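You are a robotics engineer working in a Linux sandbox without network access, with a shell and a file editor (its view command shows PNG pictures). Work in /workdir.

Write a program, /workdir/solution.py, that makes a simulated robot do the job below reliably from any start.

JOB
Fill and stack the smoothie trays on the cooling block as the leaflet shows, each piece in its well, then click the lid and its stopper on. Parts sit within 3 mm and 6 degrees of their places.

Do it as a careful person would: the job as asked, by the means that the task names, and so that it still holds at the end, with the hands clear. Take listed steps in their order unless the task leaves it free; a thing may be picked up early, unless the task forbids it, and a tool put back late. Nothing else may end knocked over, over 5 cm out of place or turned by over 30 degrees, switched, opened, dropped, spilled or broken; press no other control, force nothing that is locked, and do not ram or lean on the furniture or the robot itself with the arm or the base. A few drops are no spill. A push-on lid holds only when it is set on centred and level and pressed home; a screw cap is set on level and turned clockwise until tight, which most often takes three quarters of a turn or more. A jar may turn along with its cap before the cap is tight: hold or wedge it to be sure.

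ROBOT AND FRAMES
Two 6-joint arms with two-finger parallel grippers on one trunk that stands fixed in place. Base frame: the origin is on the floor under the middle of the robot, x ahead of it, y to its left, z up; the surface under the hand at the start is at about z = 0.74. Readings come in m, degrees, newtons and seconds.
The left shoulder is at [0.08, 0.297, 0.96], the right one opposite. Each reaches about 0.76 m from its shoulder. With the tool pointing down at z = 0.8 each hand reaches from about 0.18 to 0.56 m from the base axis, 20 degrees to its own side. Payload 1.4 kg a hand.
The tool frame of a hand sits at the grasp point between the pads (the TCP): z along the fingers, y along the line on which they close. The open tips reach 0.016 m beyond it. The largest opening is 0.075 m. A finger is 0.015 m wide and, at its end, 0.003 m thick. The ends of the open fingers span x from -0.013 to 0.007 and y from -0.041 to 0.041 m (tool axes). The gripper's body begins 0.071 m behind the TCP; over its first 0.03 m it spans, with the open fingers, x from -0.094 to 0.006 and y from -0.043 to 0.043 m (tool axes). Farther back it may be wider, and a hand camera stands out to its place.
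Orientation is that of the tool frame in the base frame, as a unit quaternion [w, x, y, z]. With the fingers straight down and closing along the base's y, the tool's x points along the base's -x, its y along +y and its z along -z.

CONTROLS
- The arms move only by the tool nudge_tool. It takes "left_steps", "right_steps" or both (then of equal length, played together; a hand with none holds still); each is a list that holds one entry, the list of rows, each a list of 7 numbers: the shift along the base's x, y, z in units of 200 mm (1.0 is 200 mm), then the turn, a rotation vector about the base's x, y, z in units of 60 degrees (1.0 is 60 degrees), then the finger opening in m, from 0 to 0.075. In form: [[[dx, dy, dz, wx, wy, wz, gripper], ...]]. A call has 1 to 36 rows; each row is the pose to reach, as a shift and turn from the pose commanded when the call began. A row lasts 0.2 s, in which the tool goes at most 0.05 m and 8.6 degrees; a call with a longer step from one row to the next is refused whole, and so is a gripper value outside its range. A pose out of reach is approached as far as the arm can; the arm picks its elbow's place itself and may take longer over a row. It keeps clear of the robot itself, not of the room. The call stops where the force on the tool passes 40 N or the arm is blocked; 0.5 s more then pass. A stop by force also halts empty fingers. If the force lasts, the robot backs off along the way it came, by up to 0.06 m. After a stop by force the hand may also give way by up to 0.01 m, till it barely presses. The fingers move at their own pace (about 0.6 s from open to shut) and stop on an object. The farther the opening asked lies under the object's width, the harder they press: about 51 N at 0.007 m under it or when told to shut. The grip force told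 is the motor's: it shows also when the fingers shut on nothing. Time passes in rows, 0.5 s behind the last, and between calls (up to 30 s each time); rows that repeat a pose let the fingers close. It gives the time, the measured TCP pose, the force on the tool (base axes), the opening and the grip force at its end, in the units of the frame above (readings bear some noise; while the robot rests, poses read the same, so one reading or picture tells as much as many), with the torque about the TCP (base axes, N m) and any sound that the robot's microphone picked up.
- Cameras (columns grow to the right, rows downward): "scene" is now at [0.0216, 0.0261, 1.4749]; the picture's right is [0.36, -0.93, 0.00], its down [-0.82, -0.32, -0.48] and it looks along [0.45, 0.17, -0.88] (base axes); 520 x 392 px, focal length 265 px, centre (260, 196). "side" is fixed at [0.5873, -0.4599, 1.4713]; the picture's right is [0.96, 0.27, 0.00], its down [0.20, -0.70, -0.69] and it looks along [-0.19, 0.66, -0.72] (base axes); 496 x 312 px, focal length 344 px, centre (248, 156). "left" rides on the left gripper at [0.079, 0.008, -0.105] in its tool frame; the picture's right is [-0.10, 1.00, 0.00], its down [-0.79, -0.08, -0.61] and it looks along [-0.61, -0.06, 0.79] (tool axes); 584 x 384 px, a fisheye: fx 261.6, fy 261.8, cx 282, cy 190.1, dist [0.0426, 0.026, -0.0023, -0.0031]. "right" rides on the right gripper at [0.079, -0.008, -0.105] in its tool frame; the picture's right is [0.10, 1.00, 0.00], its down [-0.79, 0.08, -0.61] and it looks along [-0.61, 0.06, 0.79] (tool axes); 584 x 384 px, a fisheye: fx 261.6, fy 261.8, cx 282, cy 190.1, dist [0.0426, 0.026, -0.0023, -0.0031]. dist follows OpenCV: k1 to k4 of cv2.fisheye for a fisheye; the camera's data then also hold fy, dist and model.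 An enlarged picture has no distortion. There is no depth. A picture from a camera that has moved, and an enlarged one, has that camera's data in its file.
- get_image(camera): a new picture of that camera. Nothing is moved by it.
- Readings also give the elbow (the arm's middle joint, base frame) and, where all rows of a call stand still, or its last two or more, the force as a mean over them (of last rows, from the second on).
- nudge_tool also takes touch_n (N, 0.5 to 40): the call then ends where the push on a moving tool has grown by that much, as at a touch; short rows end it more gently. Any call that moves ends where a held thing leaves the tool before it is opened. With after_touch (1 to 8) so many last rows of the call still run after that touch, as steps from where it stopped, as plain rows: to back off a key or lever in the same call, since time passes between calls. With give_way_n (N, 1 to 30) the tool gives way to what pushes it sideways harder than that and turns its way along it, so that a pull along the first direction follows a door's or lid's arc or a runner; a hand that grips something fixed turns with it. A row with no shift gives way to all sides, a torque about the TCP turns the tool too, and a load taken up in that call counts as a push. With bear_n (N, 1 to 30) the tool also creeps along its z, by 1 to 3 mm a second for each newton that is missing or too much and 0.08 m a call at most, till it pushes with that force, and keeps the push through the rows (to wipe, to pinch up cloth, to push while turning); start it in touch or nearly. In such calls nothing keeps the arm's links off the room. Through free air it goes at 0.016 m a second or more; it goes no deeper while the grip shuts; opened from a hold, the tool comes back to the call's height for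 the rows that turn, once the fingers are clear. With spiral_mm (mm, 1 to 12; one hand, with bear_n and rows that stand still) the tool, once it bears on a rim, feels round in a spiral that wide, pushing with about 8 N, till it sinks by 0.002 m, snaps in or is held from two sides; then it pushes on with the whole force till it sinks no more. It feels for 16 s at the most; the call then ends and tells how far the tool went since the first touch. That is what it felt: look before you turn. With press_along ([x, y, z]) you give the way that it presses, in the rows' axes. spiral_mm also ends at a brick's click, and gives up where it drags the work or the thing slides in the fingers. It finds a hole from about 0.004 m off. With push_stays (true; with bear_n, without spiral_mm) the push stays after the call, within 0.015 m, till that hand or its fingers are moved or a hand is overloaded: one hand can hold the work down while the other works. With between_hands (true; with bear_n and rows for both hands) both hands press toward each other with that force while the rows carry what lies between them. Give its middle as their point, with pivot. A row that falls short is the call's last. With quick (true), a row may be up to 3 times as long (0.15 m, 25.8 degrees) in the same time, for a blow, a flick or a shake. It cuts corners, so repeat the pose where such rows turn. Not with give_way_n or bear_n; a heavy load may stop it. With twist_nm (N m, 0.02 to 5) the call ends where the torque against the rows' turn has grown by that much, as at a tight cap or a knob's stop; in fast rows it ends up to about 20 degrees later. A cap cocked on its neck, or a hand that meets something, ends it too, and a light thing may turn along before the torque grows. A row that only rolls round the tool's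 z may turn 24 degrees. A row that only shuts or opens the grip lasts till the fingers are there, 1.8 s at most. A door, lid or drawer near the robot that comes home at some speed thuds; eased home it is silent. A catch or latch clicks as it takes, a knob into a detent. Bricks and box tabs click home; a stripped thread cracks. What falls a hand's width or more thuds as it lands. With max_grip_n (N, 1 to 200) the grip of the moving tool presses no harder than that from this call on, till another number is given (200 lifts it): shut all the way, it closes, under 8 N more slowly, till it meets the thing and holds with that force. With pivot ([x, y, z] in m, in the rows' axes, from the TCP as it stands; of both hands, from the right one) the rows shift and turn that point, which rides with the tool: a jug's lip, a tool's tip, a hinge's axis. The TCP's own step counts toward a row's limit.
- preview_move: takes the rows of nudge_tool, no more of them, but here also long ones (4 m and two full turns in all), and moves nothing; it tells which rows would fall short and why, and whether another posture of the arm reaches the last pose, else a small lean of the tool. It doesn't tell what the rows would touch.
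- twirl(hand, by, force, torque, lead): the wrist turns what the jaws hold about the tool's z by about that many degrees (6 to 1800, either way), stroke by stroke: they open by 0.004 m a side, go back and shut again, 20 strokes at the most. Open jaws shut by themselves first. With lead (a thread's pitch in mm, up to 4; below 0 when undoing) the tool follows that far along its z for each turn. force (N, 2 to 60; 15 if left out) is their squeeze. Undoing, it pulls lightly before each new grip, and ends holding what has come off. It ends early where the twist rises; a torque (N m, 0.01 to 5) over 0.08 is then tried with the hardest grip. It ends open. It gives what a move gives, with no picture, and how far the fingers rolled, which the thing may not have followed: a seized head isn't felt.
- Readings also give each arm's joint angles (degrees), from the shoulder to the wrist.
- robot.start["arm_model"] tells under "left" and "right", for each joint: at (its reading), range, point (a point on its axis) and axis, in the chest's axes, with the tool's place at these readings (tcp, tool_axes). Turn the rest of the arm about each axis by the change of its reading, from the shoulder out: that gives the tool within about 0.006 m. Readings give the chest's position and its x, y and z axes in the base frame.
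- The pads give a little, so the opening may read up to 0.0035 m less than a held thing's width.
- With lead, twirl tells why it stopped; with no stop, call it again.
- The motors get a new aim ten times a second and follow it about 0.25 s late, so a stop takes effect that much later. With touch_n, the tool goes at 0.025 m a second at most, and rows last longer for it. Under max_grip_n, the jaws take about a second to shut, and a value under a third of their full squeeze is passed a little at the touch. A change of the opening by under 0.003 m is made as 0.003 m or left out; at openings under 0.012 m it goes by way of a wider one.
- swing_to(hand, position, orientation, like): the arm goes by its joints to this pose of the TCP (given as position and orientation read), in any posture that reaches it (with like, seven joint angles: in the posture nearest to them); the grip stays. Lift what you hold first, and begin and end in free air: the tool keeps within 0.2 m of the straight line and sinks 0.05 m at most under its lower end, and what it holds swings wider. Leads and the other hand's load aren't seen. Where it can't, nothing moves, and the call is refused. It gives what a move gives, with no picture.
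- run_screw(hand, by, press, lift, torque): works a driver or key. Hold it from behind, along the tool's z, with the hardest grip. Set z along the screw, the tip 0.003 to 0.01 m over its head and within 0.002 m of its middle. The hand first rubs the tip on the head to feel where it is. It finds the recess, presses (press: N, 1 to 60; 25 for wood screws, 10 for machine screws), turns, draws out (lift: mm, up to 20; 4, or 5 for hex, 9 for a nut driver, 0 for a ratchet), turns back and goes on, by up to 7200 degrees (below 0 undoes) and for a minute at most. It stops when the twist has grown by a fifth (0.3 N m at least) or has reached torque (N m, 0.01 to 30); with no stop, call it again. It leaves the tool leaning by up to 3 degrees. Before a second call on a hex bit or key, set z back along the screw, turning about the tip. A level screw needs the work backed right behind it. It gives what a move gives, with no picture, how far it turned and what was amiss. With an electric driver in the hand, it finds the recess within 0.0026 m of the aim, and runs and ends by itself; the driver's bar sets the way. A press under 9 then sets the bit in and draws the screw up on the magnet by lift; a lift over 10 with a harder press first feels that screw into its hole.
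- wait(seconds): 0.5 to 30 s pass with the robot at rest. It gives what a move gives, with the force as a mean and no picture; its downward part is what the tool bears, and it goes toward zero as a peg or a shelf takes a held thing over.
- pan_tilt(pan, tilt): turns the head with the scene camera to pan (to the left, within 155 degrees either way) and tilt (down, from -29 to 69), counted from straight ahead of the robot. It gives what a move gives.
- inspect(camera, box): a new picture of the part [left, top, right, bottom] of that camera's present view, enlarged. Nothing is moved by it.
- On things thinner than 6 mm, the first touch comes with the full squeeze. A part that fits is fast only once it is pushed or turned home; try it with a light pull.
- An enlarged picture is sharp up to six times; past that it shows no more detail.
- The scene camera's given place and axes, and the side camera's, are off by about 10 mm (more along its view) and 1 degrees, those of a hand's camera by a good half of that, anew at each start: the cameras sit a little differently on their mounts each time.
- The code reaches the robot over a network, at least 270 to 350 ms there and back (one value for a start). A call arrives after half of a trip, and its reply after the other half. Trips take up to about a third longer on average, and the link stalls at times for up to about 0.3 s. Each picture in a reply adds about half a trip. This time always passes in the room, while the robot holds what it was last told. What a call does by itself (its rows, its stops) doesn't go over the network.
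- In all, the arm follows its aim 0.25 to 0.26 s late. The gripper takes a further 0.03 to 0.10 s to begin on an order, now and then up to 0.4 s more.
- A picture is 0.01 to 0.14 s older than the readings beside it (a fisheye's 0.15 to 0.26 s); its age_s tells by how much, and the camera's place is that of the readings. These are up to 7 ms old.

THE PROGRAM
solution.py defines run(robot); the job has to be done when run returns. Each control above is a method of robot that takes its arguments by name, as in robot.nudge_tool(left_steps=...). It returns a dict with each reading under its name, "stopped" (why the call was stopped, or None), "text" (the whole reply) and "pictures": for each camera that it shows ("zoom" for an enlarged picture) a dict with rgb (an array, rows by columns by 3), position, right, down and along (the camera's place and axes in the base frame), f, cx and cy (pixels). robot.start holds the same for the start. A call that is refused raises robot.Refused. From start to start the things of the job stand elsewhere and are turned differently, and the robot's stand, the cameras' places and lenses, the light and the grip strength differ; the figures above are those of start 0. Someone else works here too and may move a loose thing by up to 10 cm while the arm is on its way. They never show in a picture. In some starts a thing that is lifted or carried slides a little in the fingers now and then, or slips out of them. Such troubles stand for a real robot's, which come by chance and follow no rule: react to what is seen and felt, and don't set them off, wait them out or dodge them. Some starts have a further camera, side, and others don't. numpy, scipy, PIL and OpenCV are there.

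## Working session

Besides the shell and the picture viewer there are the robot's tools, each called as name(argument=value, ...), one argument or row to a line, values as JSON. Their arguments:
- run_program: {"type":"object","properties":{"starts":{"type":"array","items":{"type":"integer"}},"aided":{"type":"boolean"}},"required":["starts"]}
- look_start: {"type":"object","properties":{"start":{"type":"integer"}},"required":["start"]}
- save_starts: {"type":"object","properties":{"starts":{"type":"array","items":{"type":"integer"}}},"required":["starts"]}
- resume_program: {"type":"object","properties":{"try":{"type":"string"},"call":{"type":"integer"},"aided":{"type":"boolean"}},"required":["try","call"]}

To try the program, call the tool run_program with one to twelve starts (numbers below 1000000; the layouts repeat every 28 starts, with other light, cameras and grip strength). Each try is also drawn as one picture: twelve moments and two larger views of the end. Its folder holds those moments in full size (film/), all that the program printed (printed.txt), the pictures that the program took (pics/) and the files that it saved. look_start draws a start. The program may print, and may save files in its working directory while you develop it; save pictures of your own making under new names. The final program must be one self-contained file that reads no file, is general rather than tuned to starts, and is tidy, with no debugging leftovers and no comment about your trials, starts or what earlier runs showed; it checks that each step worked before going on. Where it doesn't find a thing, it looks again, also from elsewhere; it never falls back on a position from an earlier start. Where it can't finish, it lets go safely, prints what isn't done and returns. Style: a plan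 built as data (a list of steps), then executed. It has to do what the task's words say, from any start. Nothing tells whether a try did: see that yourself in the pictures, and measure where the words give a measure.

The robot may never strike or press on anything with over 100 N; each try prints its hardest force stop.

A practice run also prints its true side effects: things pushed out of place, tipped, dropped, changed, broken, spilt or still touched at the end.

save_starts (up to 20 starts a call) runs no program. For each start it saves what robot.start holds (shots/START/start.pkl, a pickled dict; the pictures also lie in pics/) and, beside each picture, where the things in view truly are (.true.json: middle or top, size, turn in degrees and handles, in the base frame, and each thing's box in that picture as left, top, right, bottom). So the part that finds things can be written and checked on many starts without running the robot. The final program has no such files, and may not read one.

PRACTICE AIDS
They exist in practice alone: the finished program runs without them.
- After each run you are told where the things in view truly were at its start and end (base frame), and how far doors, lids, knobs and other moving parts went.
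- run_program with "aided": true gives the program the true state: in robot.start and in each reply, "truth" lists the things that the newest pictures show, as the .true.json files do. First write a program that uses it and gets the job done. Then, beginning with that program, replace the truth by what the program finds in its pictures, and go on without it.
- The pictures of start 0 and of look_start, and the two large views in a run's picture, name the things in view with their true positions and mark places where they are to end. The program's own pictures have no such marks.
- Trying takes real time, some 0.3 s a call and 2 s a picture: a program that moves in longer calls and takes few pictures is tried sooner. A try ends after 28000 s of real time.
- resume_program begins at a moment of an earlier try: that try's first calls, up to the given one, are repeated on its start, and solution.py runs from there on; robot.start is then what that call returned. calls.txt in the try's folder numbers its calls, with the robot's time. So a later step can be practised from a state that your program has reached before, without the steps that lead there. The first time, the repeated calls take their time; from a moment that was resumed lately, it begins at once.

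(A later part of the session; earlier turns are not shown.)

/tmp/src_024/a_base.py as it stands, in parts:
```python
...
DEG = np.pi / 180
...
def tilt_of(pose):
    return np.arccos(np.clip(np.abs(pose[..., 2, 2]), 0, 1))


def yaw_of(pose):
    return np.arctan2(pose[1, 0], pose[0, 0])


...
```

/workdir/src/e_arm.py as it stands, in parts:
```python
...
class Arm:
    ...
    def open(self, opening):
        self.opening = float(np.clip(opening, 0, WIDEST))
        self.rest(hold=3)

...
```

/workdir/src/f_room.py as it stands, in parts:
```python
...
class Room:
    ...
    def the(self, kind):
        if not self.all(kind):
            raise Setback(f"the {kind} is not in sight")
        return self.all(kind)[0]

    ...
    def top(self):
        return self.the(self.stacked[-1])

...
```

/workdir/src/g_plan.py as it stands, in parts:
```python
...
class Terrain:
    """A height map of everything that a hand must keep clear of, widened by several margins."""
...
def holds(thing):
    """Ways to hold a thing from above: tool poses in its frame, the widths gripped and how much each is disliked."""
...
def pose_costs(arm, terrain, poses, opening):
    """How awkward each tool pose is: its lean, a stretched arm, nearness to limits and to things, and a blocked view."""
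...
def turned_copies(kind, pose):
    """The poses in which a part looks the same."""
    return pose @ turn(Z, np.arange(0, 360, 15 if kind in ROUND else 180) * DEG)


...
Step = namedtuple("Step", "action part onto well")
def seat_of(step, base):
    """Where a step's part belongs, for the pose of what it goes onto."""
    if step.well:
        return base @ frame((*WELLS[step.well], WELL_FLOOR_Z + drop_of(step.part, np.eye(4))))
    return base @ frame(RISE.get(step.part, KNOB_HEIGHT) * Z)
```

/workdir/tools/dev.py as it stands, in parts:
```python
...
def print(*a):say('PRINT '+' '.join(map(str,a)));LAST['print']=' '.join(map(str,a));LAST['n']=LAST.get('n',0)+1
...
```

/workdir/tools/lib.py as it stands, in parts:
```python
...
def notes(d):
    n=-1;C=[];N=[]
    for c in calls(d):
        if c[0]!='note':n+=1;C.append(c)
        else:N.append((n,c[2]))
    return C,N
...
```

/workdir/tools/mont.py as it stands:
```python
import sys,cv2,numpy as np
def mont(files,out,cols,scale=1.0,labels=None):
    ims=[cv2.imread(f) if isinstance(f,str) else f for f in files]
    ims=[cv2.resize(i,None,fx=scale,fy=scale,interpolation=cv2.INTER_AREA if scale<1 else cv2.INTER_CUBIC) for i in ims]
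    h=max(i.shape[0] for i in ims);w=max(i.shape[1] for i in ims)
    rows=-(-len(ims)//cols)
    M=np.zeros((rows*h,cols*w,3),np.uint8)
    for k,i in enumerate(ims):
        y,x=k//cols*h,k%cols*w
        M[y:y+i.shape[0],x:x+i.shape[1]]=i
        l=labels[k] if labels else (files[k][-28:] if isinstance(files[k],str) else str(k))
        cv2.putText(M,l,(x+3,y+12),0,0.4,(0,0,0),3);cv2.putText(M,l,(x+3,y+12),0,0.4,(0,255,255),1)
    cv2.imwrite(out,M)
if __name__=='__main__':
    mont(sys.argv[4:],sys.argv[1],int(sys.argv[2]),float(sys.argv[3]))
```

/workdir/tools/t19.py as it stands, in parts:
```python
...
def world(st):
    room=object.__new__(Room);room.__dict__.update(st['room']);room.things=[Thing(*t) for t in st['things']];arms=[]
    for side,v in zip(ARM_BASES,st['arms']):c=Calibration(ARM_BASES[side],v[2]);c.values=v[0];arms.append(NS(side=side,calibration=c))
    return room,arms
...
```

```bash
cd /workdir; cat src/h_skills.py
```

```text
# ---------------------------------------------------------------- handling

HOVER = 0.04
SEEKING = np.vstack([0 * X, 0 * X, around(0, 0.0015)[[0, 6, 3, 9]], 0 * X, around(0, 0.0028)[[0, 6, 2, 8, 4, 10]]])
TIPPING, INSET = 0.006, 0.004
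CORNERS = np.array(list(product((1, -1), (1, -1), [0])))
PLAY = {**dict.fromkeys(PIECES, np.array([0.0015, 0.0007, 0.0006, 4 * DEG, 6 * DEG, 6 * DEG])),
        "stopper": np.array([0.003, 0.0007, 0.003, 3 * DEG, 14 * DEG, 6 * DEG]),
        **dict.fromkeys((*TRAYS, "lid"), freedom(0.006, 4, 4))}
SIGHTING_ERROR = np.diag(freedom(0.0008, 0.2, 0.2) ** 2)


class Worker:
    """The two arms and the head, and what they can do together."""

    def __init__(self, robot):
        self.robot = robot
        self.arms = [Arm(robot, side) for side in ARM_BASES]
        self.room = Room(robot)
        self.ready, self.held, self.step = False, None, None
        self.tried, self.misses, self.clicked = [], 0, set()

    def get_ready(self):
        for arm in self.arms:
            arm.anchor()
            arm.glide(np.linspace(arm.motors, arm.PARKED[arm.side], 20), 0.042)
            arm.find_mount()
        self.room.survey_flats()
        self.room.level_camera()
        self.survey()
        for arm in self.arms:
            self.calibrate(arm)
            self.park(arm)
        self.ready = True

    def survey(self):
        """Clear the head's view and look over the table, or with a full hand only at the stack."""
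        if self.held:
            self.stand_by()
            self.room.follow_stack()
        else:
            for arm in self.arms:
                self.park(arm)
            self.room.survey_flats()
            self.room.survey_small()

    def travel(self, arm, goal, terrain, load=(), clearance=0.018, **options):
        """Go to some joint angles: straight up, over all that is in the way, and straight down."""
        points = np.vstack([hand_points(arm.gap), hand_points(max(arm.opening, arm.gap)), *load])
        line = np.linspace(arm.motors, goal, int(np.abs(goal - arm.motors).max() / DEG) + 2)
        lift = np.zeros(len(line))
        for _ in range(3):
            lift += (terrain.lift_needed(arm.calibration.tool(raised(line, lift)), points) + clearance).clip(0)
            lift = np.minimum(np.maximum.accumulate(lift), np.maximum.accumulate(lift[::-1])[::-1])
        lift = ndimage.uniform_filter1d(ndimage.maximum_filter1d(lift, 17), 15, mode="nearest")
        path = [raised(line[0], np.linspace(0, lift[0], 8)), raised(line, lift), raised(goal, np.linspace(lift[-1], 0, 8))]
        arm.glide(np.vstack(path), np.r_[[0.018] * 8, [0.04] * len(line), [0.018] * 8], **options)

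    def park(self, arm):
        if np.abs(arm.motors - arm.PARKED[arm.side]).max() > 15 * DEG:
            self.travel(arm, arm.PARKED[arm.side], Terrain(self.room), hold=1)

    def vantage(self, arm, place, roll):
        """Joint angles from which the hand camera sees a place well, with the wrist rolled about so."""
        offset = place - ARM_BASES[arm.side]
        azimuth, distance = np.arctan2(offset[1], offset[0]), norm(offset[:2])
        lean, back, rolls = np.array(list(product(np.arange(0, 55, 5) * DEG, np.arange(0, 0.35, 0.02), (roll, roll / 2)))).T
        poses = level(place, azimuth) @ frame(np.outer(-back, X) + 0.095 * Z) @ turn(Y, np.pi - lean) @ turn(Z, rolls)
        joints = arm.calibration.joints(poses)
        seen = (inv(poses @ arm.calibration.mount) @ [*place, 1])[:, :3]
        off_axis = np.arccos(unit(seen) @ unit(np.array([0, -0.25, 1])))
        return joints[np.argmin(5 * norm(seen, axis=1) + 2 * off_axis ** 2 + 0.3 * lean + 0.3 * np.abs(rolls - roll)
                                + 100 * (joint_margin(joints) < 2 * DEG))]

    def calibrate(self, arm):
        """Learn an arm's errors by looking from several sides at parts that the head has measured."""
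        tour = {"left": [("pink tray", 20), ("yellow tray", 70), ("green tray", -70), ("lid", -40), ("lid", 60)],
                "right": [("lid", -70), ("lid", 0), ("lid", 70)]}[arm.side]
        terrain, cast_known = Terrain(self.room), False
        for kind, roll in tour:
            for thing in self.room.all(kind):
                self.travel(arm, self.vantage(arm, thing.place, roll * DEG), terrain, clearance=0.05)
                view = arm.look(around(thing.place, 0.14))
                if not cast_known:
                    view.cast = arm.camera.cast = cast_like(view, self.room.overview)
                    cast_known = True
                found = Fit(thing.pose, 0, None)
                for shift in (0 * X, *around(0, 0.025)[::2]):
                    if found.support < 0.55:
                        again = fit([view], SHAPES[kind], moved(thing.pose, shift), freedom(0.02, 5, 5), 0.025)
                        found = max(found, again, key=support_of)
                if found.support > 0.4:
                    arm.calibration.learn(arm.links, inv(view.pose) @ found.pose, thing.pose, SIGHTING_ERROR + 9 * found.covariance)

    def stand_by(self):
        """Take the held thing to the side of the stack."""
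        grasp, arm = self.held, self.held.arm
        aside = self.room.top.place - ARM_BASES[arm.side]
        joints = np.array([0, 33, 85, 62, 0, 0]) * DEG
        joints[AZIMUTH] = np.arctan2(aside[1], aside[0]) + (42 if arm.side == "left" else -42) * DEG
        joints[ROLL] = arm.motors[ROLL]
        terrain, points = Terrain(self.room), np.vstack([hand_points(arm.gap), grasp.load])
        lift = terrain.lift_needed(arm.calibration.tool(joints), points) + 0.025
        self.travel(arm, raised(joints, max(lift, 0)), terrain, [grasp.load])

    def sight(self, arm, thing, other_views=()):
        """A resting thing's pose as the arm's own camera sees it."""
        shape = SHAPES[thing.kind]
        view = arm.look(around(thing.place, shape.radius + 0.024))
        if thing.kind in SMALL:
            place = spotted(view, thing)
            if place is None:
                raise Setback(f"the {thing.kind} is no longer where it was")
            thing.pose = frame(place, thing.pose[:3, :3])
            found = resting_pose([view, *other_views], thing, self.room.floors(place))
        else:
            found = fit([view], shape, thing.pose, freedom(0.004, 0.7, 1), 0.008)
        if found.support < 0.35:
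            raise Setback(f"the {thing.kind} does not look as it did")
        return self.room.top_up(found.pose) if thing.kind in PIECES else found.pose

    def check_hold(self):
        """Measure with the hand camera how the held thing lies in the fingers. Returns the view."""
        grasp, arm, kind = self.held, self.held.arm, self.held.thing.kind
        view = arm.look(around(transform(arm.tool, grasp.point), SHAPES[kind].radius + 0.015))
        eye, view.pose = view.pose, inv(arm.tool) @ view.pose
        found = fit([view], SHAPES[kind], inv(grasp.hold), PLAY[kind], 0.006 if kind in SMALL else 0.012)
        if found.support < 0.3:
            raise Setback(f"the {kind} is not in the hand as it should be")
        grasp.hold, view.pose = inv(found.pose), eye
        return view

    def watch_hold(self):
        """Measure with the head where the held tray or lid is, which also takes up what the arm is off by."""
        self.check_hold()
        grasp, thing = self.held, self.held.thing
        expected = grasp.arm.tool @ inv(grasp.hold)
        view = self.room.look(around(expected[:3, 3] - 0.015 * Z, 0.125))
        found = fit([view], SHAPES[thing.kind], expected, freedom(0.003, 1, 1.5, 0.002), 0.008)
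        if found.support > 0.25:
            grasp.hold = inv(found.pose) @ grasp.arm.tool
        return view, grasp.arm.tool @ inv(grasp.hold)

    def terrain_around(self, thing):
        return Terrain(self.room, thing if thing.kind in SMALL else None)

    def choose(self, things, seat):
        """The handiest grasp on any of some things."""
        grasps = []
        for thing in sorted(things, key=lambda thing: norm(thing.place - self.room.top.place)):
            terrain, tries = self.terrain_around(thing), sum(norm(pose[:3, 3] - thing.place) < 0.03 for pose in self.tried)
            for arm in self.arms:
                grasps.append(best_grasp(arm, terrain, thing, seat, self.tried))
                grasps[-1].cost += 2 * tries
                if grasps[-1].cost < 2.5:
                    return grasps[-1]
        best = min(grasps, key=lambda grasp: grasp.cost)
        if np.isinf(best.cost):
            raise Setback(f"no {best.thing.kind} is within reach")
        return best

    def approach(self, grasp, seat):
        """Hover over a thing and look at it again from close by, till the grasp planned from there holds good."""
        thing = grasp.thing
        head_views = [self.room.look(around(thing.place, 0.03))] if thing.kind in SMALL else []
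        head_views = [view for view in head_views if spotted(view, thing) is not None]
        for attempt in range(4):
            arm, planned, grasp.arm.opening = grasp.arm, grasp, grasp.opening
            self.travel(arm, raised(arm.calibration.joints(planned.pose), HOVER), Terrain(self.room))
            thing.pose = self.sight(arm, thing, head_views)
            grasp = best_grasp(arm, self.terrain_around(thing), thing, seat, self.tried, planned.pose, 1 + 2 * attempt)
            shift, spin = difference(grasp.pose, planned.pose)
            if grasp.cost > planned.cost + 10:
                grasp = self.choose([thing], seat)
            elif norm(shift) < 0.012 and norm(spin) < (20 + 5 * attempt) * DEG:
                return grasp
            if grasp.arm is not arm:
                self.park(arm)
        raise Setback(f"no steady grasp was found for the {thing.kind}")

    def pick(self, grasp, seat):
        try:
            grasp = self.approach(grasp, seat)
        finally:
            self.tried.append(grasp.pose)
        arm, thing, grip = grasp.arm, grasp.thing, GRIPS[grasp.thing.kind]
        arm.poise(grasp.pose, grip.point, 0.019)
        arm.settle(moved(grasp.pose, 0.017 * Z), grip.point, 0.0025, rounds=3)
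        if arm.settle(grasp.pose, grip.point, 0.001, rounds=3) > 0.004:
            arm.rise(0.02)
            raise Setback(f"the fingers did not get round the {thing.kind}")
        arm.settle(grasp.pose, grip.point, 0.001, rounds=2)
        arm.shut(grip.force)
        if abs(arm.gap + 0.0015 - grasp.width) > (0.0022 if thing.kind in TRAYS else 0.005):
            arm.open(grasp.opening)
            arm.rise(0.02)
            raise Setback(f"the fingers did not close on the {thing.kind}")
        grasp.hold = grasp.hold @ frame((transform(inv(grasp.pose) @ arm.tool, grip.point) - grip.point) * [1, 0, 1])
        self.held, arm.clicked = grasp, False
        self.room.things.remove(thing)
        arm.rise(0.02)
        self.check_hold()

    def carry(self, goals, costs=0):
        """Take the held thing to just over the handiest of some goal poses, and return that one."""
        grasp, arm, terrain = self.held, self.held.arm, Terrain(self.room)
        costs = costs + pose_costs(arm, terrain, goals @ grasp.hold, grasp.opening)
        if np.isinf(costs.min()):
            grasp.direct = False
            raise Setback(f"the {grasp.thing.kind} can't be put down as it is held")
        goal = goals[costs.argmin()]
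        self.travel(arm, raised(arm.calibration.joints(goal @ grasp.hold), HOVER), terrain, [grasp.load])
        return goal

    def lower(self, goal, height, tolerance, rounds=5, foot=(0, 0, 0)):
        """Creep until the held thing, or a given point of it, is at a height over its goal. Returns the miss."""
        grasp = self.held
        radius = max(SHAPES[grasp.thing.kind].radius, 0.02)
        return grasp.arm.settle(moved(goal @ grasp.hold, height * Z), transform(inv(grasp.hold), foot), tolerance, rounds, radius)

    def release(self):
        grasp, self.held = self.held, None
        self.room.things.append(Thing(grasp.thing.kind, grasp.arm.tool @ inv(grasp.hold)))
        grasp.arm.open(grasp.opening)
        grasp.arm.rise(0.018)

    def set_down(self):
        """Put a small part where the left arm can take it well."""
        grasp, thing = self.held, self.held.thing
        goal = self.carry(*relay_poses(grasp, self.room))
        self.room.half_righted.append((goal[:3, 3], np.cross(goal[:3, :3] @ np.cross(thing.pose[2, :3], Z), Z)))
        self.check_hold()
        grasp.arm.poise(goal @ grasp.hold, grasp.point, 0.012)
        self.lower(goal, 0.002 * (thing.kind in PIECES), 0.0015, rounds=3)
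        self.release()

    def put_back(self):
        """Let go of the held thing where it was taken."""
        grasp, arm = self.held, self.held.arm
        self.travel(arm, raised(arm.calibration.joints(grasp.pose), HOVER), Terrain(self.room), [grasp.load])
        arm.poise(grasp.pose, TIPS, 0.005)
        self.release()

    def aim(self, seat):
        """A seat's pose as the holding hand's camera sees it."""
        top, arm = self.room.top, self.held.arm
        seen = inv(arm.calibration.camera(arm.links)) @ self.sight(arm, top)
        arm.calibration.learn(arm.links, seen, top.pose, 2 * SIGHTING_ERROR)
        self.check_hold()
        return arm.calibration.camera(arm.links) @ seen @ inv(top.pose) @ seat

    def fill(self, seat):
        """Lay the held piece into its well, with the fingertips kept just clear of the well's ridge."""
        grasp, arm, miss = self.held, self.held.arm, 0
        for height, tolerance, rounds in ((0.007, 0.002, 2), (0.0025, 0.0009, 4), (0.0025, 0.0009, 6)):
            goal = self.aim(seat)
            shift, spin = difference(goal @ grasp.hold, arm.tool)
            if norm(shift) > 0.02 or norm(spin) > 5 * DEG:
                arm.poise(goal @ grasp.hold, grasp.point, 0.013)
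            ridge = WELL_RIDGE_Z - WELL_FLOOR_Z - drop_of(grasp.thing.kind, np.eye(4))
            clear = ridge + 0.0025 - transform(grasp.hold, np.vstack(finger_solids(arm.gap)))[:, 2].min()
            miss = self.lower(goal, max(height, clear) + 0.0012 * (miss > 1.5), tolerance, rounds) / tolerance
        self.release()

    def nest(self, seat):
        """Dip a corner of the held tray or lid into the rim below, draw it against that rim's walls and lay it level."""
        grasp, arm, kind, top = self.held, self.held.arm, self.held.thing.kind, self.room.top
        view, pose = self.watch_hold()
        view.hidden = view.cover([np.vstack(BODIES[kind])], pose)
        below = fit([view], SHAPES[top.kind], top.pose, freedom(0.003, 0.1, 1, 0.0003), 0.004)
        if below.support < 0.2 or norm(difference(below.pose, top.pose)[0]) > 0.005:
            raise Setback(f"the {top.kind} is no longer where it was")
        corner = CORNERS[np.argsort(-CORNERS @ grasp.hold[:3, 3])[self.misses % 4]]
        self.misses += 1
        foot = corner * [*RIM_HALF - WALL, 0] - drop_of(kind, np.eye(4)) * Z
        tipped = seat @ frame(foot, rotation(np.cross(Z, corner * TIPPING / [*2 * RIM_HALF, 1]))) @ frame(-foot)
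        outward = seat[:3, :3] @ corner
        arm.poise(tipped @ grasp.hold, transform(inv(grasp.hold), foot), 0.017)
        self.lower(moved(tipped, -INSET * outward), 0.010, 0.002, 3, foot)
        self.watch_hold()
        self.lower(moved(tipped, -INSET * outward), FOOT[kind] - 0.004, 0.001, 4, foot)
        self.lower(tipped, FOOT[kind] - 0.004, 0.001, 1, foot)
        arm.push(arm.motors, transform(inv(grasp.hold), foot), 1.6 * outward)
        shift = (transform(arm.tool @ inv(grasp.hold), foot) - transform(seat, foot)) * [1, 1, 0]
        target = moved(seat, shift) @ grasp.hold
        arm.push(arm.calibration.joints(target), TIPS, outward - 6 * Z)
        return target

    def stack(self, seat):
        arm = self.held.arm
        arm.push(arm.calibration.joints(self.nest(seat)), TIPS, 0 * Z)
        self.release()

    def click_home(self, target):
        """Press the held part down, and let go of it once it has clicked."""
        grasp, kind = self.held, self.held.thing.kind
        grasp.arm.press(target, grasp.point)
        if not grasp.arm.clicked:
            grasp.arm.rise(0.015)
            raise Setback(f"the {kind} did not click")
        self.clicked.add(kind)
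        self.release()

    def close(self, seat):
        self.click_home(self.nest(seat))

    def sight_hole(self, goal):
        """The mouth of the lid's hole, measured in the same close view as the held stopper."""
        view, grasp = self.check_hold(), self.held
        stopper = view.cover(BODIES["stopper"], grasp.arm.tool @ inv(grasp.hold))
        view.hidden |= ndimage.binary_dilation(stopper, iterations=6)
        return fit([view], KNOB, goal, freedom(0.002, 0.1, 0.01), 0.003).pose

    def plug(self, seat):
        """Put the held stopper's peg into the lid's hole, aiming a little differently after each miss, and press it home."""
        grasp, arm, goal, peg = self.held, self.held.arm, self.aim(seat), FOOT["stopper"]
        for _ in range(4):
            arm.poise(goal @ grasp.hold, grasp.point, peg + 0.010)
            self.lower(goal, peg + 0.004, 0.0015, 3, -peg * Z)
            aside = SEEKING[self.misses % len(SEEKING)] - arm.drift(grasp.point, 0.002)
            self.misses += 1
            goal = self.sight_hole(goal)
            self.lower(moved(goal, aside), peg + 0.002, 0.0004, 8, -peg * Z)
            arm.dip()
            goal = self.sight_hole(goal)
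            tip = transform(inv(goal) @ arm.tool @ inv(grasp.hold), -peg * Z)
            if tip[2] < -0.0022 or arm.clicked:
                return self.click_home(goal @ grasp.hold)
            arm.rise(0.012)
        raise Setback("the stopper missed its hole")

    def recover(self):
        """After a setback: get the arms in hand again, and see whether the held thing is still there."""
        grasp = self.held
        if grasp and grasp.arm.clicked:
            self.clicked.add(grasp.thing.kind)
            grasp.arm.open(grasp.opening)
            self.held = None
        for arm in self.arms:
            arm.back_off()
        if self.held:
            grasp.arm.rest(hold=5)
            if grasp.arm.gap < max(0.3 * grasp.width, grasp.width - 0.008):
                self.held = None

    def leave(self):
        """Put back what is held and take the hands away."""
        for _ in range(3):
            with suppress(Setback, self.robot.Refused):
                self.recover()
                if self.held:
                    self.put_back()
        for arm in self.arms:
            with suppress(Setback, self.robot.Refused):
                self.park(arm)

    def is_done(self, step, was_done):
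        room = self.room
        if step.action != "fill":
            return step.part in (room.stacked if step.action == "stack" else self.clicked)
        if step.onto != room.top.kind:
            return step.onto in room.stacked
        if any(room.on_stack(flat) for flat in room.all(*RISE) if flat is not room.top):
            return was_done
        return room.sits(step.part, seat_of(step, room.top.pose), 1.4 if was_done else 1.0)

    def search(self, kind):
        """Look for a missing part with the head turned other ways, then with the hand cameras behind the stack."""
        room, found = self.room, self.room.search(kind)
        for arm, way in product(self.arms, around(0, 0.13)[::3]) if kind in SMALL else ():
            if not found:
                place = (room.top.place + way) * [1, 1, 0] + BOARD_Z * Z
                self.survey()
                self.travel(arm, raised(self.vantage(arm, place, 0), 0.13), Terrain(room))
                found = [thing for thing in room.find_small(arm.look(around(place, 0.15))) if thing.kind == kind and thing.support > SURE]
        room.things = distinct(found + room.things)
        return [thing for thing in found if thing in room.things]

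    def fetch(self, plan, todo):
        """Pick up the part for the next step, but before that any piece that lies astray on the stack."""
        room, top = self.room, self.room.top
        seats = {step: seat_of(step, top.pose) for step in plan if step.onto == top.kind}
        taken = [seat[:3, 3] for step, seat in seats.items() if step not in todo]
        loose = [thing for thing in room.things if thing.kind not in PIECES or all(norm(thing.place - place) > 0.012 for place in taken)]
        strays = [thing for thing in loose if thing.kind in PIECES and room.on_stack(thing) and thing.support > SURE]
        if strays:
            things = strays[:1]
            self.step = min((step for step in seats if step in todo and step.part == things[0].kind),
                            key=lambda step: norm(seats[step][:3, 3] - things[0].place), default=None)
        else:
            self.step, kind = todo[0], todo[0].part
            spare = [thing for thing in loose if thing.kind == kind][:sum(step.part == kind for step in todo)]
            things = [thing for thing in spare if thing.support > SURE] or self.search(kind) or [thing for thing in spare if thing in room.things]
            if not things:
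                raise Setback(f"no {kind} is in sight")
        self.pick(self.choose(things, seats.get(self.step)), seats.get(self.step))

    def attempt(self, plan, todo):
        """One try at getting on with the steps that are still to do."""
        if not self.held:
            self.fetch(plan, todo)
        if self.held.direct:
            seats = turned_copies(self.step.part, seat_of(self.step, self.room.top.pose))
            getattr(self, self.step.action)(self.carry(seats))
        elif self.held.thing.kind in SMALL:
            self.set_down()
        else:
            self.put_back()
```

```bash
cd /workdir; cat src/y_steps.py; cat tools/lib.py; cat tools/t19.py
```

```text
# ---------------------------------------------------------------- the plan

# What the leaflet shows in each tray's wells, from the bottom tray up.
FILLINGS = {
    "yellow tray": {"long 1": "date", "long 2": "date", "middle": "banana", "round 1": "banana", "round 2": "banana"},
    "green tray": {"long 1": "nut", "long 2": "nut", "middle": "apricot", "round 1": "banana", "round 2": "banana"},
    "pink tray": {"long 1": "date", "long 2": "date", "middle": "banana", "round 1": "apricot", "round 2": "apricot"},
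}


TRIES = 14


def make_plan():
    plan, below = [], "block"
    for tray, filling in FILLINGS.items():
        plan += [Step("stack", tray, below, None)] + [Step("fill", piece, tray, well) for well, piece in filling.items()]
        below = tray
    return plan + [Step("close", "lid", below, None), Step("plug", "stopper", "lid", None)]


def describe(step):
    return f"{step.part} in the {step.onto} ({step.well})" if step.well else f"{step.part} on the {step.onto}"


def carry_out(worker, plan):
    """Work through the plan, looking before every try at what is done. Returns the steps that are left."""
    todo, tries = plan, Counter()
    while todo and tries[todo[0]] <= TRIES:
        try:
            worker.recover()
            if not worker.ready:
                worker.get_ready()
            worker.survey()
            if not worker.held:
                todo = [step for step in plan if not worker.is_done(step, step not in todo)]
            if todo and not tries[todo[0]]:
                worker.tried, worker.misses = [], 0
            if todo and tries[todo[0]] < TRIES:
                worker.attempt(plan, todo)
        except (Setback, worker.robot.Refused) as setback:
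            print(f"{describe(todo[0])}: {setback}")
        tries.update(todo[:1])
    return todo


def run(robot):
    worker = Worker(robot)
    left = carry_out(worker, make_plan())
    worker.leave()
    print("Not done: " + "; ".join(map(describe, left)) if left else "All steps are done.")
import glob,pickle,sys,time,json
for _f in sorted(glob.glob('/workdir/src/[a-z]_*.py')): exec(compile(open(_f).read(),_f,'exec'))
from mont import mont
np.set_printoptions(precision=2,suppress=True,linewidth=190)
CAST=np.array([-.055,.04])
def draw(view,shape,pose,im=None,col=(255,255,255)):
    if im is None: im=view.rgb[...,::-1].clip(0,255).astype(np.uint8).copy()
    P,N=samples(view,shape,pose)
    for u in view.project(P):cv2.circle(im,tuple(np.round(u).astype(int)),0,col,-1)
    return im
def crop(im,uv,r,size=240):
    M=np.array([[1,0,r-uv[0]],[0,1,r-uv[1]]],float)*size/(2*r);return cv2.warpAffine(im,M,(size,size))
def toolT(r,h):
    q=r[h+'_orientation'];return frame(r[h+'_position'],Rotation.from_quat([*q[1:],q[0]]).as_matrix())
def survey_logs():
    for f in sorted(glob.glob('/workdir/runs/007_*/log.pkl')):
        log=pickle.load(open(f,'rb'));Zs=[]
        for n,kw,r,c in log:
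            if 'left_position' in r:last=r
            if n=='get_image':tr=r['truth']
            if n=='inspect':Zs.append((kw['camera'],r['pictures']['zoom'],r.get('aim'),last))
        yield f.split('start')[-1][:-8],log[0][2],tr,Zs
def edge_pixels(v,sh,pose,reach=.001):
    P,N=outline_samples(v,sh.solids,pose,.001) if not sh.edges else edge_samples(v,sh.edges,pose);u=v.project(P);ok=v.shows(u);u,N=u[ok],N[ok];sc=v.scale(pose[:3,3])
    o,w=edge_candidates(v,sh,u,N,reach*sc,np.clip(.0008*sc,1.5,3.5));w=w*np.exp(-.5*(o/(reach*sc))**2);i=w.argmax(1);k=np.arange(len(i));ok=w[k,i]>.4
    return (u+N*o[k,i][:,None])[ok]
def sdist(v,solids,pose,u):
    ds=[]
    for so in solids:
        px=v.project(transform(pose,so));h=px[cv2.convexHull(px.astype(np.float32),returnPoints=False)[:,0]];n=unit((np.roll(h,-1,0)-h)[:,::-1]*[1,-1])
        ds.append((u@n.T-(h*n).sum(1)).max(1))
    return np.min(ds,0)/v.scale(pose[:3,3])
MD=np.r_[[1e3]*3,[1/DEG]*3]
def dif(a,b): return np.concatenate(difference(a,b))*MD
COLS=[(255,0,0),(0,160,0),(0,0,255),(0,0,0),(200,0,200),(0,160,255),(160,160,0)]
def plot(series,xr,yr,dx,dy,size=(420,280)):
    im=np.full((size[1],size[0],3),255,np.uint8);f=lambda x,y:(int((x-xr[0])/(xr[1]-xr[0])*size[0]),int((yr[1]-y)/(yr[1]-yr[0])*size[1]))
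    for x in np.arange(np.ceil(xr[0]/dx),xr[1]/dx)*dx:cv2.line(im,f(x,yr[0]),f(x,yr[1]),(220 if x else 120,)*3)
    for y in np.arange(np.ceil(yr[0]/dy),yr[1]/dy)*dy:cv2.line(im,f(xr[0],y),f(xr[1],y),(220 if y else 120,)*3)
    for k,(xs,ys) in enumerate(series):
        for x,y in zip(xs,ys):cv2.circle(im,f(x,y),2,COLS[k%7],-1)
    return cv2.rectangle(im,(0,0),(size[0]-1,size[1]-1),0)
def bundle(solids,d,colour,items,fr,sd=3,its=4):
    """items: list of (view,pose); each view gets its own pose within fr. d in mm."""
    d=np.array(d,float);d0=d.copy();poses=[p for v,p in items]
    for it in range(its):
        sh=Shape(colour,.02,solids(d));F=[fit([v],sh,p,fr,.004) for v,p in items];poses=[f.pose for f in F];U=[edge_pixels(v,sh,p,.001) for (v,_),p in zip(items,poses)]
        for _ in range(3):
            H=np.eye(len(d))/sd**2;g=(d-d0)/sd**2;RR=[];back=[]
            for (v,p0),p,u in zip(items,poses,U):
                r,J=derivative(lambda x:sdist(v,solids(d+x[6:]*1e3),moved(p,x[:3],x[3:6]),u)/.0002,np.zeros(6+len(d)),2e-5);J[:,6:]/=1e3;w=.3/(1+r*r)
                A=J.T@(J*w[:,None]);b=J.T@(w*r);A[:6,:6]+=np.diag(fr**-2);b[:6]+=dif(p,p0)/MD/fr**2;Ai=inv(A[:6,:6]);K=A[6:,:6]@Ai
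                H=H+A[6:,6:]-K@A[:6,6:];g=g+b[6:]-K@b[:6];RR.append(r);back.append((Ai@b[:6],K.T))
            st=-np.linalg.solve(H,g);d=d+st;poses=[moved(p,*(-a-K@st).reshape(2,3)) for p,(a,K) in zip(poses,back)]
    E=np.array([dif(p,p0) for p,(v,p0) in zip(poses,items)]);print(colour,len(items),d,'res',(np.median(abs(np.concatenate(RR)))*.2).round(3),'sup',np.percentile([f.support for f in F],[10,50]),'shift',E.mean(0)[:3],E.std(0)[:3]);return d,poses
def calls(d):
    f=open((d if d[0]=='/' else '/workdir/runs/'+d)+'/calls.pkl','rb');L=[]
    while 1:
        try:L.append(pickle.load(f))
        except Exception:return L
def unpack(r):
    r=dict(r);r['pictures']={k:{**p,'rgb':cv2.imdecode(p['rgb'],1)} for k,p in r.get('pictures',{}).items()};return r
class Replay:
    def __init__(s,L):s.L=[c for c in L if c[0]!='note'];s.start=unpack(s.L[0][2]);s.i=0
    def __getattr__(s,n):
        def f(**k):
            s.i+=1
            while s.L[s.i][0]!=n or s.L[s.i][1].get('camera')!=k.get('camera'):s.i+=1
            return unpack(s.L[s.i][2])
        return f
def qof(r,h):
    a=r[h+'_joint angles'];m=1 if h=='left' else -1;return np.array([-m*a[0],a[1],a[3],a[4],m*(a[5]-90),-m*a[6]])
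def show(d,a=0,b=9999):
    n=-1
    for c in calls(d):
        if c[0]=='note':
            if a<=n<=b and 'msg' in c[2]:print('   #',c[2]['msg'])
            continue
        n+=1
        if not a<=n<=b:continue
        if c[0]=='nudge_tool':
            h='left' if 'left_steps' in c[1] else 'right';r=c[2];rows=np.array(c[1][h+'_steps'][0]);f=lambda v,k=1:' '.join(f'{x:.{k}f}' for x in v)
            print(n,h[0],len(rows),'d',f(rows[-1,:3]*200),'| p',f(np.array(r[h+'_position'])*1e3),'| q',f(qof(r,h)),'| F',f(r[h+'_contact_force'],0),'| g',round(r[h+'_finger_gap']*1e3,1),r[h+'_finger_force'],r['stopped'] or '',r.get('sound',''))
        else:print(n,c[0],c[1].get('camera',''))
def pics(d,ns,cols=4,scale=.7,out='v/a.png'):
    L=[c for c in calls(d) if c[0]!='note'];ns=[n for n in ns if n<len(L) and L[n][2]['pictures']]
    mont([list(unpack(L[n][2])['pictures'].values())[0]['rgb'][...,::-1] for n in ns],out,cols,scale,[str(n) for n in ns])
def lags(d,h='left',a=0,b=9999):
    B=frame(ARM_BASES[h]);out=[];C=np.eye(4)
    for n,c in enumerate([c for c in calls(d) if c[0]!='note']):
        if c[0]=='swing_to' and c[1]['hand']==h:o=c[1]['orientation'];C=frame(c[1]['position'],Rotation.from_quat([*o[1:],o[0]]).as_matrix());row=np.zeros(6);k=0
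        elif c[0]=='nudge_tool' and h+'_steps' in c[1]:row=np.array(c[1][h+'_steps'][0][-1]);C=moved(C,row[:3]*.2,row[3:6]*60*DEG);k=len(c[1][h+'_steps'][0])
        else:continue
        if a<=n<=b:out.append((n,k,row[:3]*200,inverse(inv(B)@C)/DEG-qof(c[2],h),dif(C,toolT(c[2],h)),c[2]))
    return out
def log(d,a=0,b=99999,pat='',skip='^(settle|sits|calibrate)'):
    import re;n=-1
    for c in calls(d):
        if c[0]!='note':
            n+=1
            if a<=n<=b and not pat and (c[2].get('stopped') or c[2].get('heard')):print(n,'!!',(c[2]['stopped'] or '')[:70],c[2].get('heard'))
        elif a<=n<=b and 'msg' in c[2] and re.search(pat,c[2]['msg']) and (pat or not re.search(skip,c[2]['msg'])):print(n,c[2]['msg'])
def notes(d):
    n=-1;C=[];N=[]
    for c in calls(d):
        if c[0]!='note':n+=1;C.append(c)
        else:N.append((n,c[2]))
    return C,N
def viewof(C,n,pose,cast):return View(unpack(C[n][2])['pictures']['zoom'],pose,cast)
SH={s.colour:s for k,s in SHAPES.items() if k!='stopper'}
def fitpic(C,n,k,size=None):
    v=viewof(C,n,*k['view']);sh=SHAPES[k['kind']] if 'kind' in k else SH[k['colour']];im=draw(v,sh,k['pose'],draw(v,sh,k['start'],col=(255,0,0)));return im
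def fitpics(sel,cols=4,scale=.6):
    ims=[];lab=[]
    for d,ns in sel.items():
        C,N=notes(d)
        for n,k in N:
            if n in ns and 'view' in k:ims.append(fitpic(C,n,k));lab.append(f"{d[9:]}:{n} {k['sup']:.2f}")
    mont(ims,'v/a.png',cols,scale,lab)
def moves(d,thr=.004):
    """truth changes of things that are far from both TCPs or not held"""
    C,N=notes(d);prev=None;out=[]
    for n,c in enumerate(C):
        r=c[2]
        if 'left_position' in r:last=r
        t=r.get('truth')
        if not t:continue
        if prev and len(prev)==len(t):
            for a,b in zip(prev,t):
                dd=norm(np.subtract(a['centre'],b['centre']))
                held=any(l[h+'_finger_force']>1.5 and norm(np.subtract(l[h+'_position'],x['centre']))<b['size'][0] for h in('left','right') for l,x in((last,b),))
                if a['name']==b['name'] and dd>thr and not held:out.append(f"{n} t={last['time_s']:.0f} {b['name']} {a['centre']}->{b['centre']} tilt {b['tilt']}")
        prev=t
    return out
def head(d,k=75):
    f=open(f'runs/{d}/calls.pkl','rb');C=[];N=[]
    while len(C)<k:
        try:c=pickle.load(f)
        except EOFError:break
        (N.append((len(C)-1,c[2])) if c[0]=='note' else C.append(c))
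    return C,N
np.set_printoptions(linewidth=200,suppress=True)
from lib import *
from types import SimpleNamespace as NS
def world(st):
    room=object.__new__(Room);room.__dict__.update(st['room']);room.things=[Thing(*t) for t in st['things']];arms=[]
    for side,v in zip(ARM_BASES,st['arms']):c=Calibration(ARM_BASES[side],v[2]);c.values=v[0];arms.append(NS(side=side,calibration=c))
    return room,arms
if __name__=='__main__':
 for d in sys.argv[1:]:
  C,N=notes(d)
  for n,k in N:
    if 'state' in k:st=k['state']
    if k.get('msg','').startswith('===') :s0=st
    if k.get('who')=='resting':last=k
    if (k.get('msg','').startswith('approach') or 'within reach' in k.get('msg','')) and 'tray' not in k['msg'].split(' at ')[0].split(':')[-1] and tilt_of(last['pose'])>TOPPLED:
        room,arms=world(s0);th=min(room.all(last['kind']),key=lambda t:norm(t.place-last['pose'][:3,3]));th.pose=room.top_up(last['pose']);out=''
        for it in range(4):
            g=min((best_grasp(a,Terrain(room,th),th,None) for a in arms),key=lambda g:g.cost);room.things.remove(th)
            P,c=relay_poses(g,room);c=c+pose_costs(g.arm,Terrain(room),P@g.hold,g.opening);p=P[c.argmin()]
            out+=f' {np.arccos(th.pose[2,2])/DEG:.0f} [{g.arm.side[0]} w{g.width*1e3:.0f} c{g.cost:.0f} l{tilt_of(g.pose)/DEG:.0f} -> ({p[0,3]:.2f},{p[1,3]:.2f}) c{c.min():.0f} l{tilt_of(p@g.hold)/DEG:.0f}]';th.pose=p;room.things.append(th)
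            if tilt_of(p)<45*DEG:break
        print(d[9:],n,th.kind,out,round(tilt_of(p)/DEG))
```

```bash
cd /workdir; sed -n 150,210p src/e_arm.py; sed -n 1,35p src/f_room.py; cat tools/dev.py tools/x3.py tools/grade.py
```

```text
            errors = np.hstack(difference(poses @ frame(point), self.tool @ frame(point)))
            *misses, miss = norm(errors * [1, 1, 0.6, 0.02, 0.02, radius], axis=1)
            if miss < tolerance or attempt == rounds:
                return miss
            way = np.sign(wanted - self.links) * (np.array(misses) >= min(0.55 * tolerance, max(misses)))
            goal = np.where(way, wanted + way * self.BACKLASH, self.motors)
            shares = np.linspace(0, 1, int(miss / 0.0015) + 2)[1:, None]
            shares = np.where(np.arange(6) < WRIST, shares, np.minimum(shares + shares[0], 1))
            self.send(self.motors + shares * (goal - self.motors) + way * lead + self.DROOP)
            lead = np.clip(lead + 0.35 * way * (goal - self.motors), 0, 3 * self.friction(goal))

    def glide(self, path, pace, **options):
        """Follow a fine path at the given metres per row, starting and ending gently."""
        path = np.vstack([self.motors, path])
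        shifts, spins = difference(forward(path[1:]), forward(path[:-1]))
        rows = np.r_[0, np.cumsum(np.maximum(norm(shifts, axis=1) / pace, norm(spins, axis=1) / (7 * DEG)) + 1e-9)]
        count = int(rows[-1] + 2.5)
        speeds = np.minimum(np.minimum(np.arange(count), np.arange(count)[::-1]) * 0.4 + 0.3, 1)
        marks = np.cumsum(speeds) / speeds.sum() * rows[-1]
        return self.follow(np.transpose([np.interp(marks, rows, angles) for angles in path.T]), **options)

    def rise(self, height):
        """Lift the fingertips straight up by a little."""
        self.glide([self.without_shoulder(self.motors, moved(self.tool, height * Z), TIPS)], 0.004, hold=1)

    def poise(self, target, point, height):
        """Go to a height over the target, with the shoulder already where the target needs it."""
        joints = self.without_shoulder(self.calibration.joints(target), moved(target, height * Z), point)
        self.glide([joints], 0.007)

    def drift(self, point, depth):
        """How far a point of the tool goes sideways as the shoulder alone lets it down by some depth."""
        way = transform(forward(self.motors + 1e-5 * np.eye(6)[SHOULDER]), point) - transform(forward(self.motors), point)
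        return way * [1, 1, 0] * depth / -way[2]

    def dip(self):
        """Sink by about a centimetre on the shoulder's arc, which keeps the hand's aim better than a straight path."""
        start = self.motors + self.DROOP + self.friction(self.motors) * np.eye(6)[SHOULDER]
        self.send(np.linspace(start, start + 2 * DEG * np.eye(6)[SHOULDER], 7), hold=2)

    def push(self, joints, point, force):
        """Aim past some joint angles by as much as the soft joints yield to a force through a point of the tool."""
        places = (forward(joints + 1e-5 * np.eye(7, 6, -1)) @ frame(point))[:, :3, 3]
        torques = (places[1:] - places[0]) / 1e-5 @ force
        self.send(np.linspace(self.aim, joints + self.DROOP + torques / self.STIFFNESS, 6)[1:], hold=3)

    def press(self, target, point):
        """Push straight down at the target, harder and harder, till something clicks; then ease off."""
        joints = self.calibration.joints(target)
        for force in (8, 14, 20, 26, 32, 37):
            if not self.clicked:
                self.push(joints, point, -force * Z)
        self.push(joints, point, 0 * Z)

    def open(self, opening):
        self.opening = float(np.clip(opening, 0, WIDEST))
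        self.rest(hold=3)

    def shut(self, force):
        self.opening = 0.0
        self.rest(hold=9, max_grip_n=force)

# ---------------------------------------------------------------- finding things

SURE = 0.42


@dataclass(eq=False)
class Thing:
    """support: how well the pictures bear its pose out; 0 where the pose is only reckoned."""
    kind: str
    pose: np.ndarray
    support: float = 0.0

    @property
    def place(self):
        return self.pose[:3, 3]


def small_things(view, kinds, z, shown=1.0):
    """The patches in a view that have the colour and about the outline of a small part with its middle at height z."""
    height, width = view.hidden.shape
    points = view.on_plane(np.stack(np.meshgrid(np.arange(width), np.arange(height)), -1), z)
    scale = view.scale(points[height // 2, width // 2])
    tone = chroma(cv2.GaussianBlur(view.rgb, (0, 0), min(0.0013 * scale, 2.5))) - view.cast
    rival = np.min([colour_distance(tone, colour) for colour in ("grey", "wood")], 0).clip(0, 1.7)
    found = []
    for kind in kinds:
        shape = SHAPES[kind]
        like = (colour_distance(tone, shape.colour) < rival) & ~view.hidden
        density = cv2.GaussianBlur(like.astype(np.float32), (0, 0), 0.007 * scale)
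        peaks = (density == ndimage.maximum_filter(density, int(0.025 * scale) | 1)) & (density > 0.4) & (density < 0.99)
        patch = points[like]
        for centre in points[peaks]:
            for _ in range(3):
                near = patch[norm(patch - centre, axis=1) < 1.2 * shape.radius + 0.003]

# ---- development tracing (never part of the final file)
import sys as _sys
_MD=np.r_[[1e3]*3,[1/DEG]*3]
def _f(v,k=1):return '['+' '.join(f'{x:.{k}f}' for x in np.ravel(v))+']'
def _d(a,b):return _f(np.concatenate(difference(a,b))*_MD)
def _p(p):return f'{_f(p[:3,3]*1e3)} yaw {yaw_of(p)/DEG:.0f} tilt {np.arccos(np.clip(p[2,2],-1,1))/DEG:.1f}'
def say(msg,**k):Rec.me.note('log',msg=msg,cpu=time.process_time(),**k)
def _wrap(cls,name,after=None,before=None):
    f=getattr(cls,name)
    def g(s,*a,**k):
        b=before(s,*a,**k) if before else None
        r=f(s,*a,**k)
        if after:after(s,r,b,*a,**k)
        return r
    setattr(cls,name,g)
_fit=fit;LAST={}
def fit(views,shape,start,*a,**k):
    r=_fit(views,shape,start,*a,**k);who=_sys._getframe(1).f_code.co_name;LAST[who]=(r,start)
    if who in('sight','check_hold','watch_hold','nest','calibrate','sight_hole'):say(f'{who} {shape.colour} sup {r.support:.2f} d {_d(r.pose,start)}',who=who,view=(views[0].pose,views[0].cast),start=start,pose=r.pose,colour=shape.colour,sup=r.support)
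    return r
_rp=resting_pose
def resting_pose(views,thing,floors,*a,**k):
    r=_rp(views,thing,floors,*a,**k);say(f'resting {thing.kind} sup {r.support:.2f} {_p(r.pose)} floors {_f(floors,3)}',who='resting',views=[(v.pose,v.cast,v.n) for v in views],start=thing.pose.copy(),pose=r.pose,kind=thing.kind,floors=floors,sup=r.support);return r
_wrap(Camera,'enlarge',lambda s,r,b,*a:setattr(r,'n',Rec.me.n))
def state(w):
    r=w.room;g=w.held
    return dict(arms=[(a.calibration.values,a.calibration.covariance,a.calibration.mount,a.camera.cast,a.aim,a.links,a.opening) for a in w.arms],room={k:v for k,v in r.__dict__.items() if k in('stacked','board','table_edge','misalignment','head','half_righted')},cast=r.camera.cast,things=[(t.kind,t.pose,t.support) for t in r.things],clicked=w.clicked,step=w.step and tuple(w.step),held=g and (g.arm.side,g.thing.kind,g.thing.pose,g.pose,g.hold,g.width,g.direct))
def _survey(w,r,b):say('survey '+'/'.join(k[0] for k in w.room.stacked)+' '+' '.join(f'{k[:3]}{len(w.room.all(k))}' for k in BODIES if w.room.all(k)),state=state(w),who='survey',stack_view=w.room.stack_view.n)
_wrap(Worker,'survey',_survey)
_wrap(Worker,'attempt',before=lambda w,plan,todo:say(f'=== {describe(todo[0])}',state=state(w),step=tuple(todo[0])))
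def _g(g):return f'{g.arm.side} {g.thing.kind} at {_p(g.thing.pose)} cost {g.cost:.1f} w {g.width} lean {tilt_of(g.pose)/DEG:.0f} direct {g.direct}'
_wrap(Worker,'choose',lambda w,g,b,*a:say('choose '+_g(g)))
_wrap(Worker,'approach',lambda w,g,b,*a:say('approach '+_g(g)))
_wrap(Worker,'carry',lambda w,r,b,*a:say(f'carried to {_p(r)} lean {tilt_of(r@w.held.hold)/DEG:.0f}',state=state(w),goal=r))
_wrap(Worker,'lower',lambda w,r,b,goal,h,*a,**k:say(f'lowered h {h*1e3:.1f} miss {r*1e3:.1f} off {_d(w.held.arm.tool@inv(w.held.hold),goal)}',state=state(w),goal=goal))
_wrap(Arm,'settle',lambda s,r,b,t,p,tol,*a,**k:say(f'settle {Rec.me.n-b} calls miss {r*1e3:.1f}/{tol*1e3:.1f} off {_d(s.tool@frame(p),t@frame(p))}',who='settle',calls=Rec.me.n-b,miss=r,tol=tol),lambda *a,**k:Rec.me.n)
_wrap(Arm,'shut',lambda s,r,b,*a:say(f'shut gap {s.gap*1e3:.1f} force {s.grip_force}'))
_n=nested
def nested(t,b):r=_n(t,b);say(f'nested {r} {t.kind} d {_d(t.pose,b.pose@frame(RISE[t.kind]*Z))}');return r
_wrap(Arm,'press',lambda s,r,b,*a:say(f'press {s.clicked} calls {Rec.me.n-b}'),lambda *a:Rec.me.n)
def _sits(s,r,b,kind,seat,*a):
    f=LAST.pop('fits',None)
    if f:say(f'sits {kind} {r} sup {f[0].support:.2f} d {_d(f[0].pose,seat)}',who='sits',kind=kind,seat=seat,pose=f[0].pose,sup=f[0].support,ok=r,quiet=1)
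_wrap(Room,'sits',_sits)
_print=print
def print(*a):say('PRINT '+' '.join(map(str,a)));LAST['print']=' '.join(map(str,a));LAST['n']=LAST.get('n',0)+1
def restore(robot,d,call):
    """Rebuild a Worker from the last state note at or before a call of an earlier try."""
    f=open(f'/workdir/runs/{d}/calls.pkl','rb');n=-1;first=None
    while n<=call:
        try:c=pickle.load(f)
        except EOFError:break
        first=first or c[2]
        if c[0]!='note':n+=1
        elif 'state' in c[2]:note=c[2]
    st=note['state'];robot.start=dict(robot.start,pictures={k:{**p,'rgb':cv2.imdecode(p['rgb'],1)} for k,p in first['pictures'].items()})
    w=Worker(robot);w.ready=True;w.step=st.get('step') and Step(*st['step']);w.clicked=st['clicked'];w.room.__dict__.update(st['room']);w.room.camera.cast=st['cast'];w.room.things=[Thing(*t) for t in st['things']]
    for a,v in zip(w.arms,st['arms']):a.calibration.values,a.calibration.covariance,a.calibration.mount,a.camera.cast,a.aim,a.links,a.opening=v;a.anchored=True
    if st['held']:side,kind,tp,*rest=st['held'];w.held=Grasp(0,w.arms[side=='right'],Thing(kind,tp),*rest)
    return w,note
_run=run
def run(robot):
    robot=Rec(robot)
    try:(globals().get('experiment') or _run)(robot)
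    except Exception:print(traceback.format_exc()[-900:])
    _print('cpu',round(time.process_time()),'prints',LAST.get('n'),LAST.get('print','')[:70])
_wrap(Arm,'push',lambda s,r,b,j,p,F:say(f'push {_f(F)} moved {_d(s.tool@frame(p),b@frame(p))}'),lambda s,*a:s.tool)

def experiment(robot):
    w=Worker(robot);left=carry_out(w,[s for s in make_plan() if s.action!='fill']);w.leave();print('left',len(left))
from lib import *
import re,os
def grade(d,verbose=True):
    C,N=notes(d);M=[(n,k['msg']) for n,k in N if 'msg' in k];seen={};fl={}
    for c in C:
        T=c[2].get('truth') or []
        for t in T:
            if t['size'][0]>.15 or 'stopper' in t['name']:fl[t['name'].split()[0] if 'lid' not in t['name'] else 'lid']=t
        for tr in TRAYS:
            t=[t for t in T if t['name'].startswith(tr.split()[0])]
            if not t:continue
            P=level(t[0]['centre'],t[0]['yaw']*DEG)
            for wl,kind in FILLINGS[tr].items():
                for p in T:
                    l=transform(inv(P),p['centre'])-[*WELLS[wl],-.001 if kind=='banana' else -.003]
                    if kind in p['name'] and norm(l)<.012:seen[tr,wl]=(norm(l)*1e3,abs((p['yaw']-t[0]['yaw']+90)%180-90)*(kind not in ROUND),min(p['tilt'],180-p['tilt']))
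    S=np.array(list(seen.values())).reshape(-1,3);last=[c[2] for c in C if 'time_s' in c[2]][-1]
    ch=['cooling','yellow','green','pink','lid','vent'];rel=' '.join(''.join(f'{v:+.0f}' for v in (np.subtract(fl[b]['centre'],fl[a]['centre'])*1e3-[0,0,z])) for a,b,z in zip(ch,ch[1:],(28,31,31,25,16)) if a in fl and b in fl)
    V={}
    for n,k in N:
        if k.get('who')=='sits':V[tuple((k['seat'][:3,3]/.02).round())]=dif(k['pose'],k['seat'])*[1,1,1,0,0,k['kind'] not in ROUND]
    V=np.array(list(V.values())).reshape(-1,6)
    print(f"{d} calls {len(C)} t {last['time_s']:.0f} snaps {sum('snap' in str(c[2].get('heard')) for c in C)} thuds {[n for n,c in enumerate(C) if 'thud' in str(c[2].get('heard'))]}"+(f" | true {len(S)} off {np.median(S[:,0]):.1f}/{S[:,0].max():.1f} yaw {S[:,1].max():.0f} tilt {S[:,2].max():.0f} | {rel}" if len(S) else '')+(f" | seen {norm(V[:,:3],axis=1).max():.1f}mm {abs(V[:,5]).max():.1f}deg" if len(V) else ''))
    P=[(n,m[6:]) for n,m in M if m.startswith('PRINT')];prev=None
    for n,m in P:
        m=re.sub(r'the (left|right) arm did not get there: stopped in row \d+ |; the commanded pose.*|the | tray| in the','',m)
        m=m[:90] if 'Traceback' not in m and 'File' not in m else m[-400:]
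        if verbose:print(f'\n    {n} {m}' if m!=prev and prev else f'    {n} {m}' if not prev else f' ,{n}',end='')
        prev=m
    print()
if __name__=='__main__':
    for r in sys.argv[1:]:
        for d in sorted(glob.glob(f'runs/{r}*'),key=lambda s:int(s.split('start')[1])):os.system(f'rm -rf {d}/pics');grade(d[5:])
```

```bash
cd /workdir; tools/r <<'E'
from t19 import *
C,N=notes('030_start4')
for n,k in N:
    if k.get('msg','').startswith('=== lid'):st=k['state'];print(n);break
room,arms=world(st)
for t in room.things:print(t.kind,t.place*1e3,round(yaw_of(t.pose)/DEG),round(tilt_of(t.pose)/DEG,1))
lid=room.the('lid');seat=seat_of(Step('close','lid','pink tray',None),room.top.pose);T=Terrain(room)
taken,held,w,c=holds(lid)
import lib
for a in arms:
    lib.BLOCKED_COST=1e3
    pc=pose_costs(a,T,lid.pose@taken,.054);oc=pose_costs(a,T,turned_copies('lid',seat)@held[:,None],.054).min(1)
    print(a.side,np.sort(pc)[:5],np.sort(oc)[:5],np.sort(pc+oc)[:5],np.isfinite(pc).sum(),np.isfinite(oc).sum())
    print(np.unique((tilt_of(taken)/DEG).round()[np.isfinite(pc)]),np.unique((tilt_of(taken)/DEG).round()[np.isfinite(oc)]))
pickle.dump(st,open('/tmp/st4.pkl','wb'))
E
```

```text
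774
lid [600.85 -96.9  757.89] 89 0.1
pink tray [524.34 136.11 863.74] -31 0.1
stopper [ 647.93 -227.2   756.3 ] 158 0.0
apricot [493.98 185.65 844.14] -151 0.0
apricot [555.58  84.61 844.14] 179 0.0
date [466.59 136.27 844.14] 151 0.0
date [582.2  134.94 844.14] 151 0.0
holder [ 588.  -241.5  754. ] 0 0.0
banana [531.61 137.28 844.14] 172 0.0
left [inf inf inf inf inf] [0.81 0.81 0.81 0.81 0.83] [inf inf inf inf inf] 0 174
[] [ 0.  8. 15. 22. 23. 30. 38.]
right [6.86 7.8  8.64 8.69 8.72] [inf inf inf inf inf] [inf inf inf inf inf] 28 0
[22. 23. 30. 38.] []
```

```bash
cd /workdir; ls shots | head -40; ls runs | sed 's/_start.*//' | uniq -c | tr '\n' ' '; df -h /workdir | tail -1; ls runs/030_start4
```

```text
0
1
10
11
12
13
14
15
16
17
18
19
2
20
21
22
23
24
25
26
27
28
29
3
30
31
4
5
56
57
6
7
8
84
85
9
      1 002       1 004       1 005       2 006      12 007       5 008       2 009       2 010       2 011       2 012       1 013       2 014       4 015       4 016       1 017       1 018       1 019       1 020       1 021       1 022       1 023      12 024       1 026       1 027       4 028       8 029       2 030 /dev/vda        252G  6.0G   76G   8% /
calls.pkl
calls.txt
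film
film.png
printed.txt
solution.py
```

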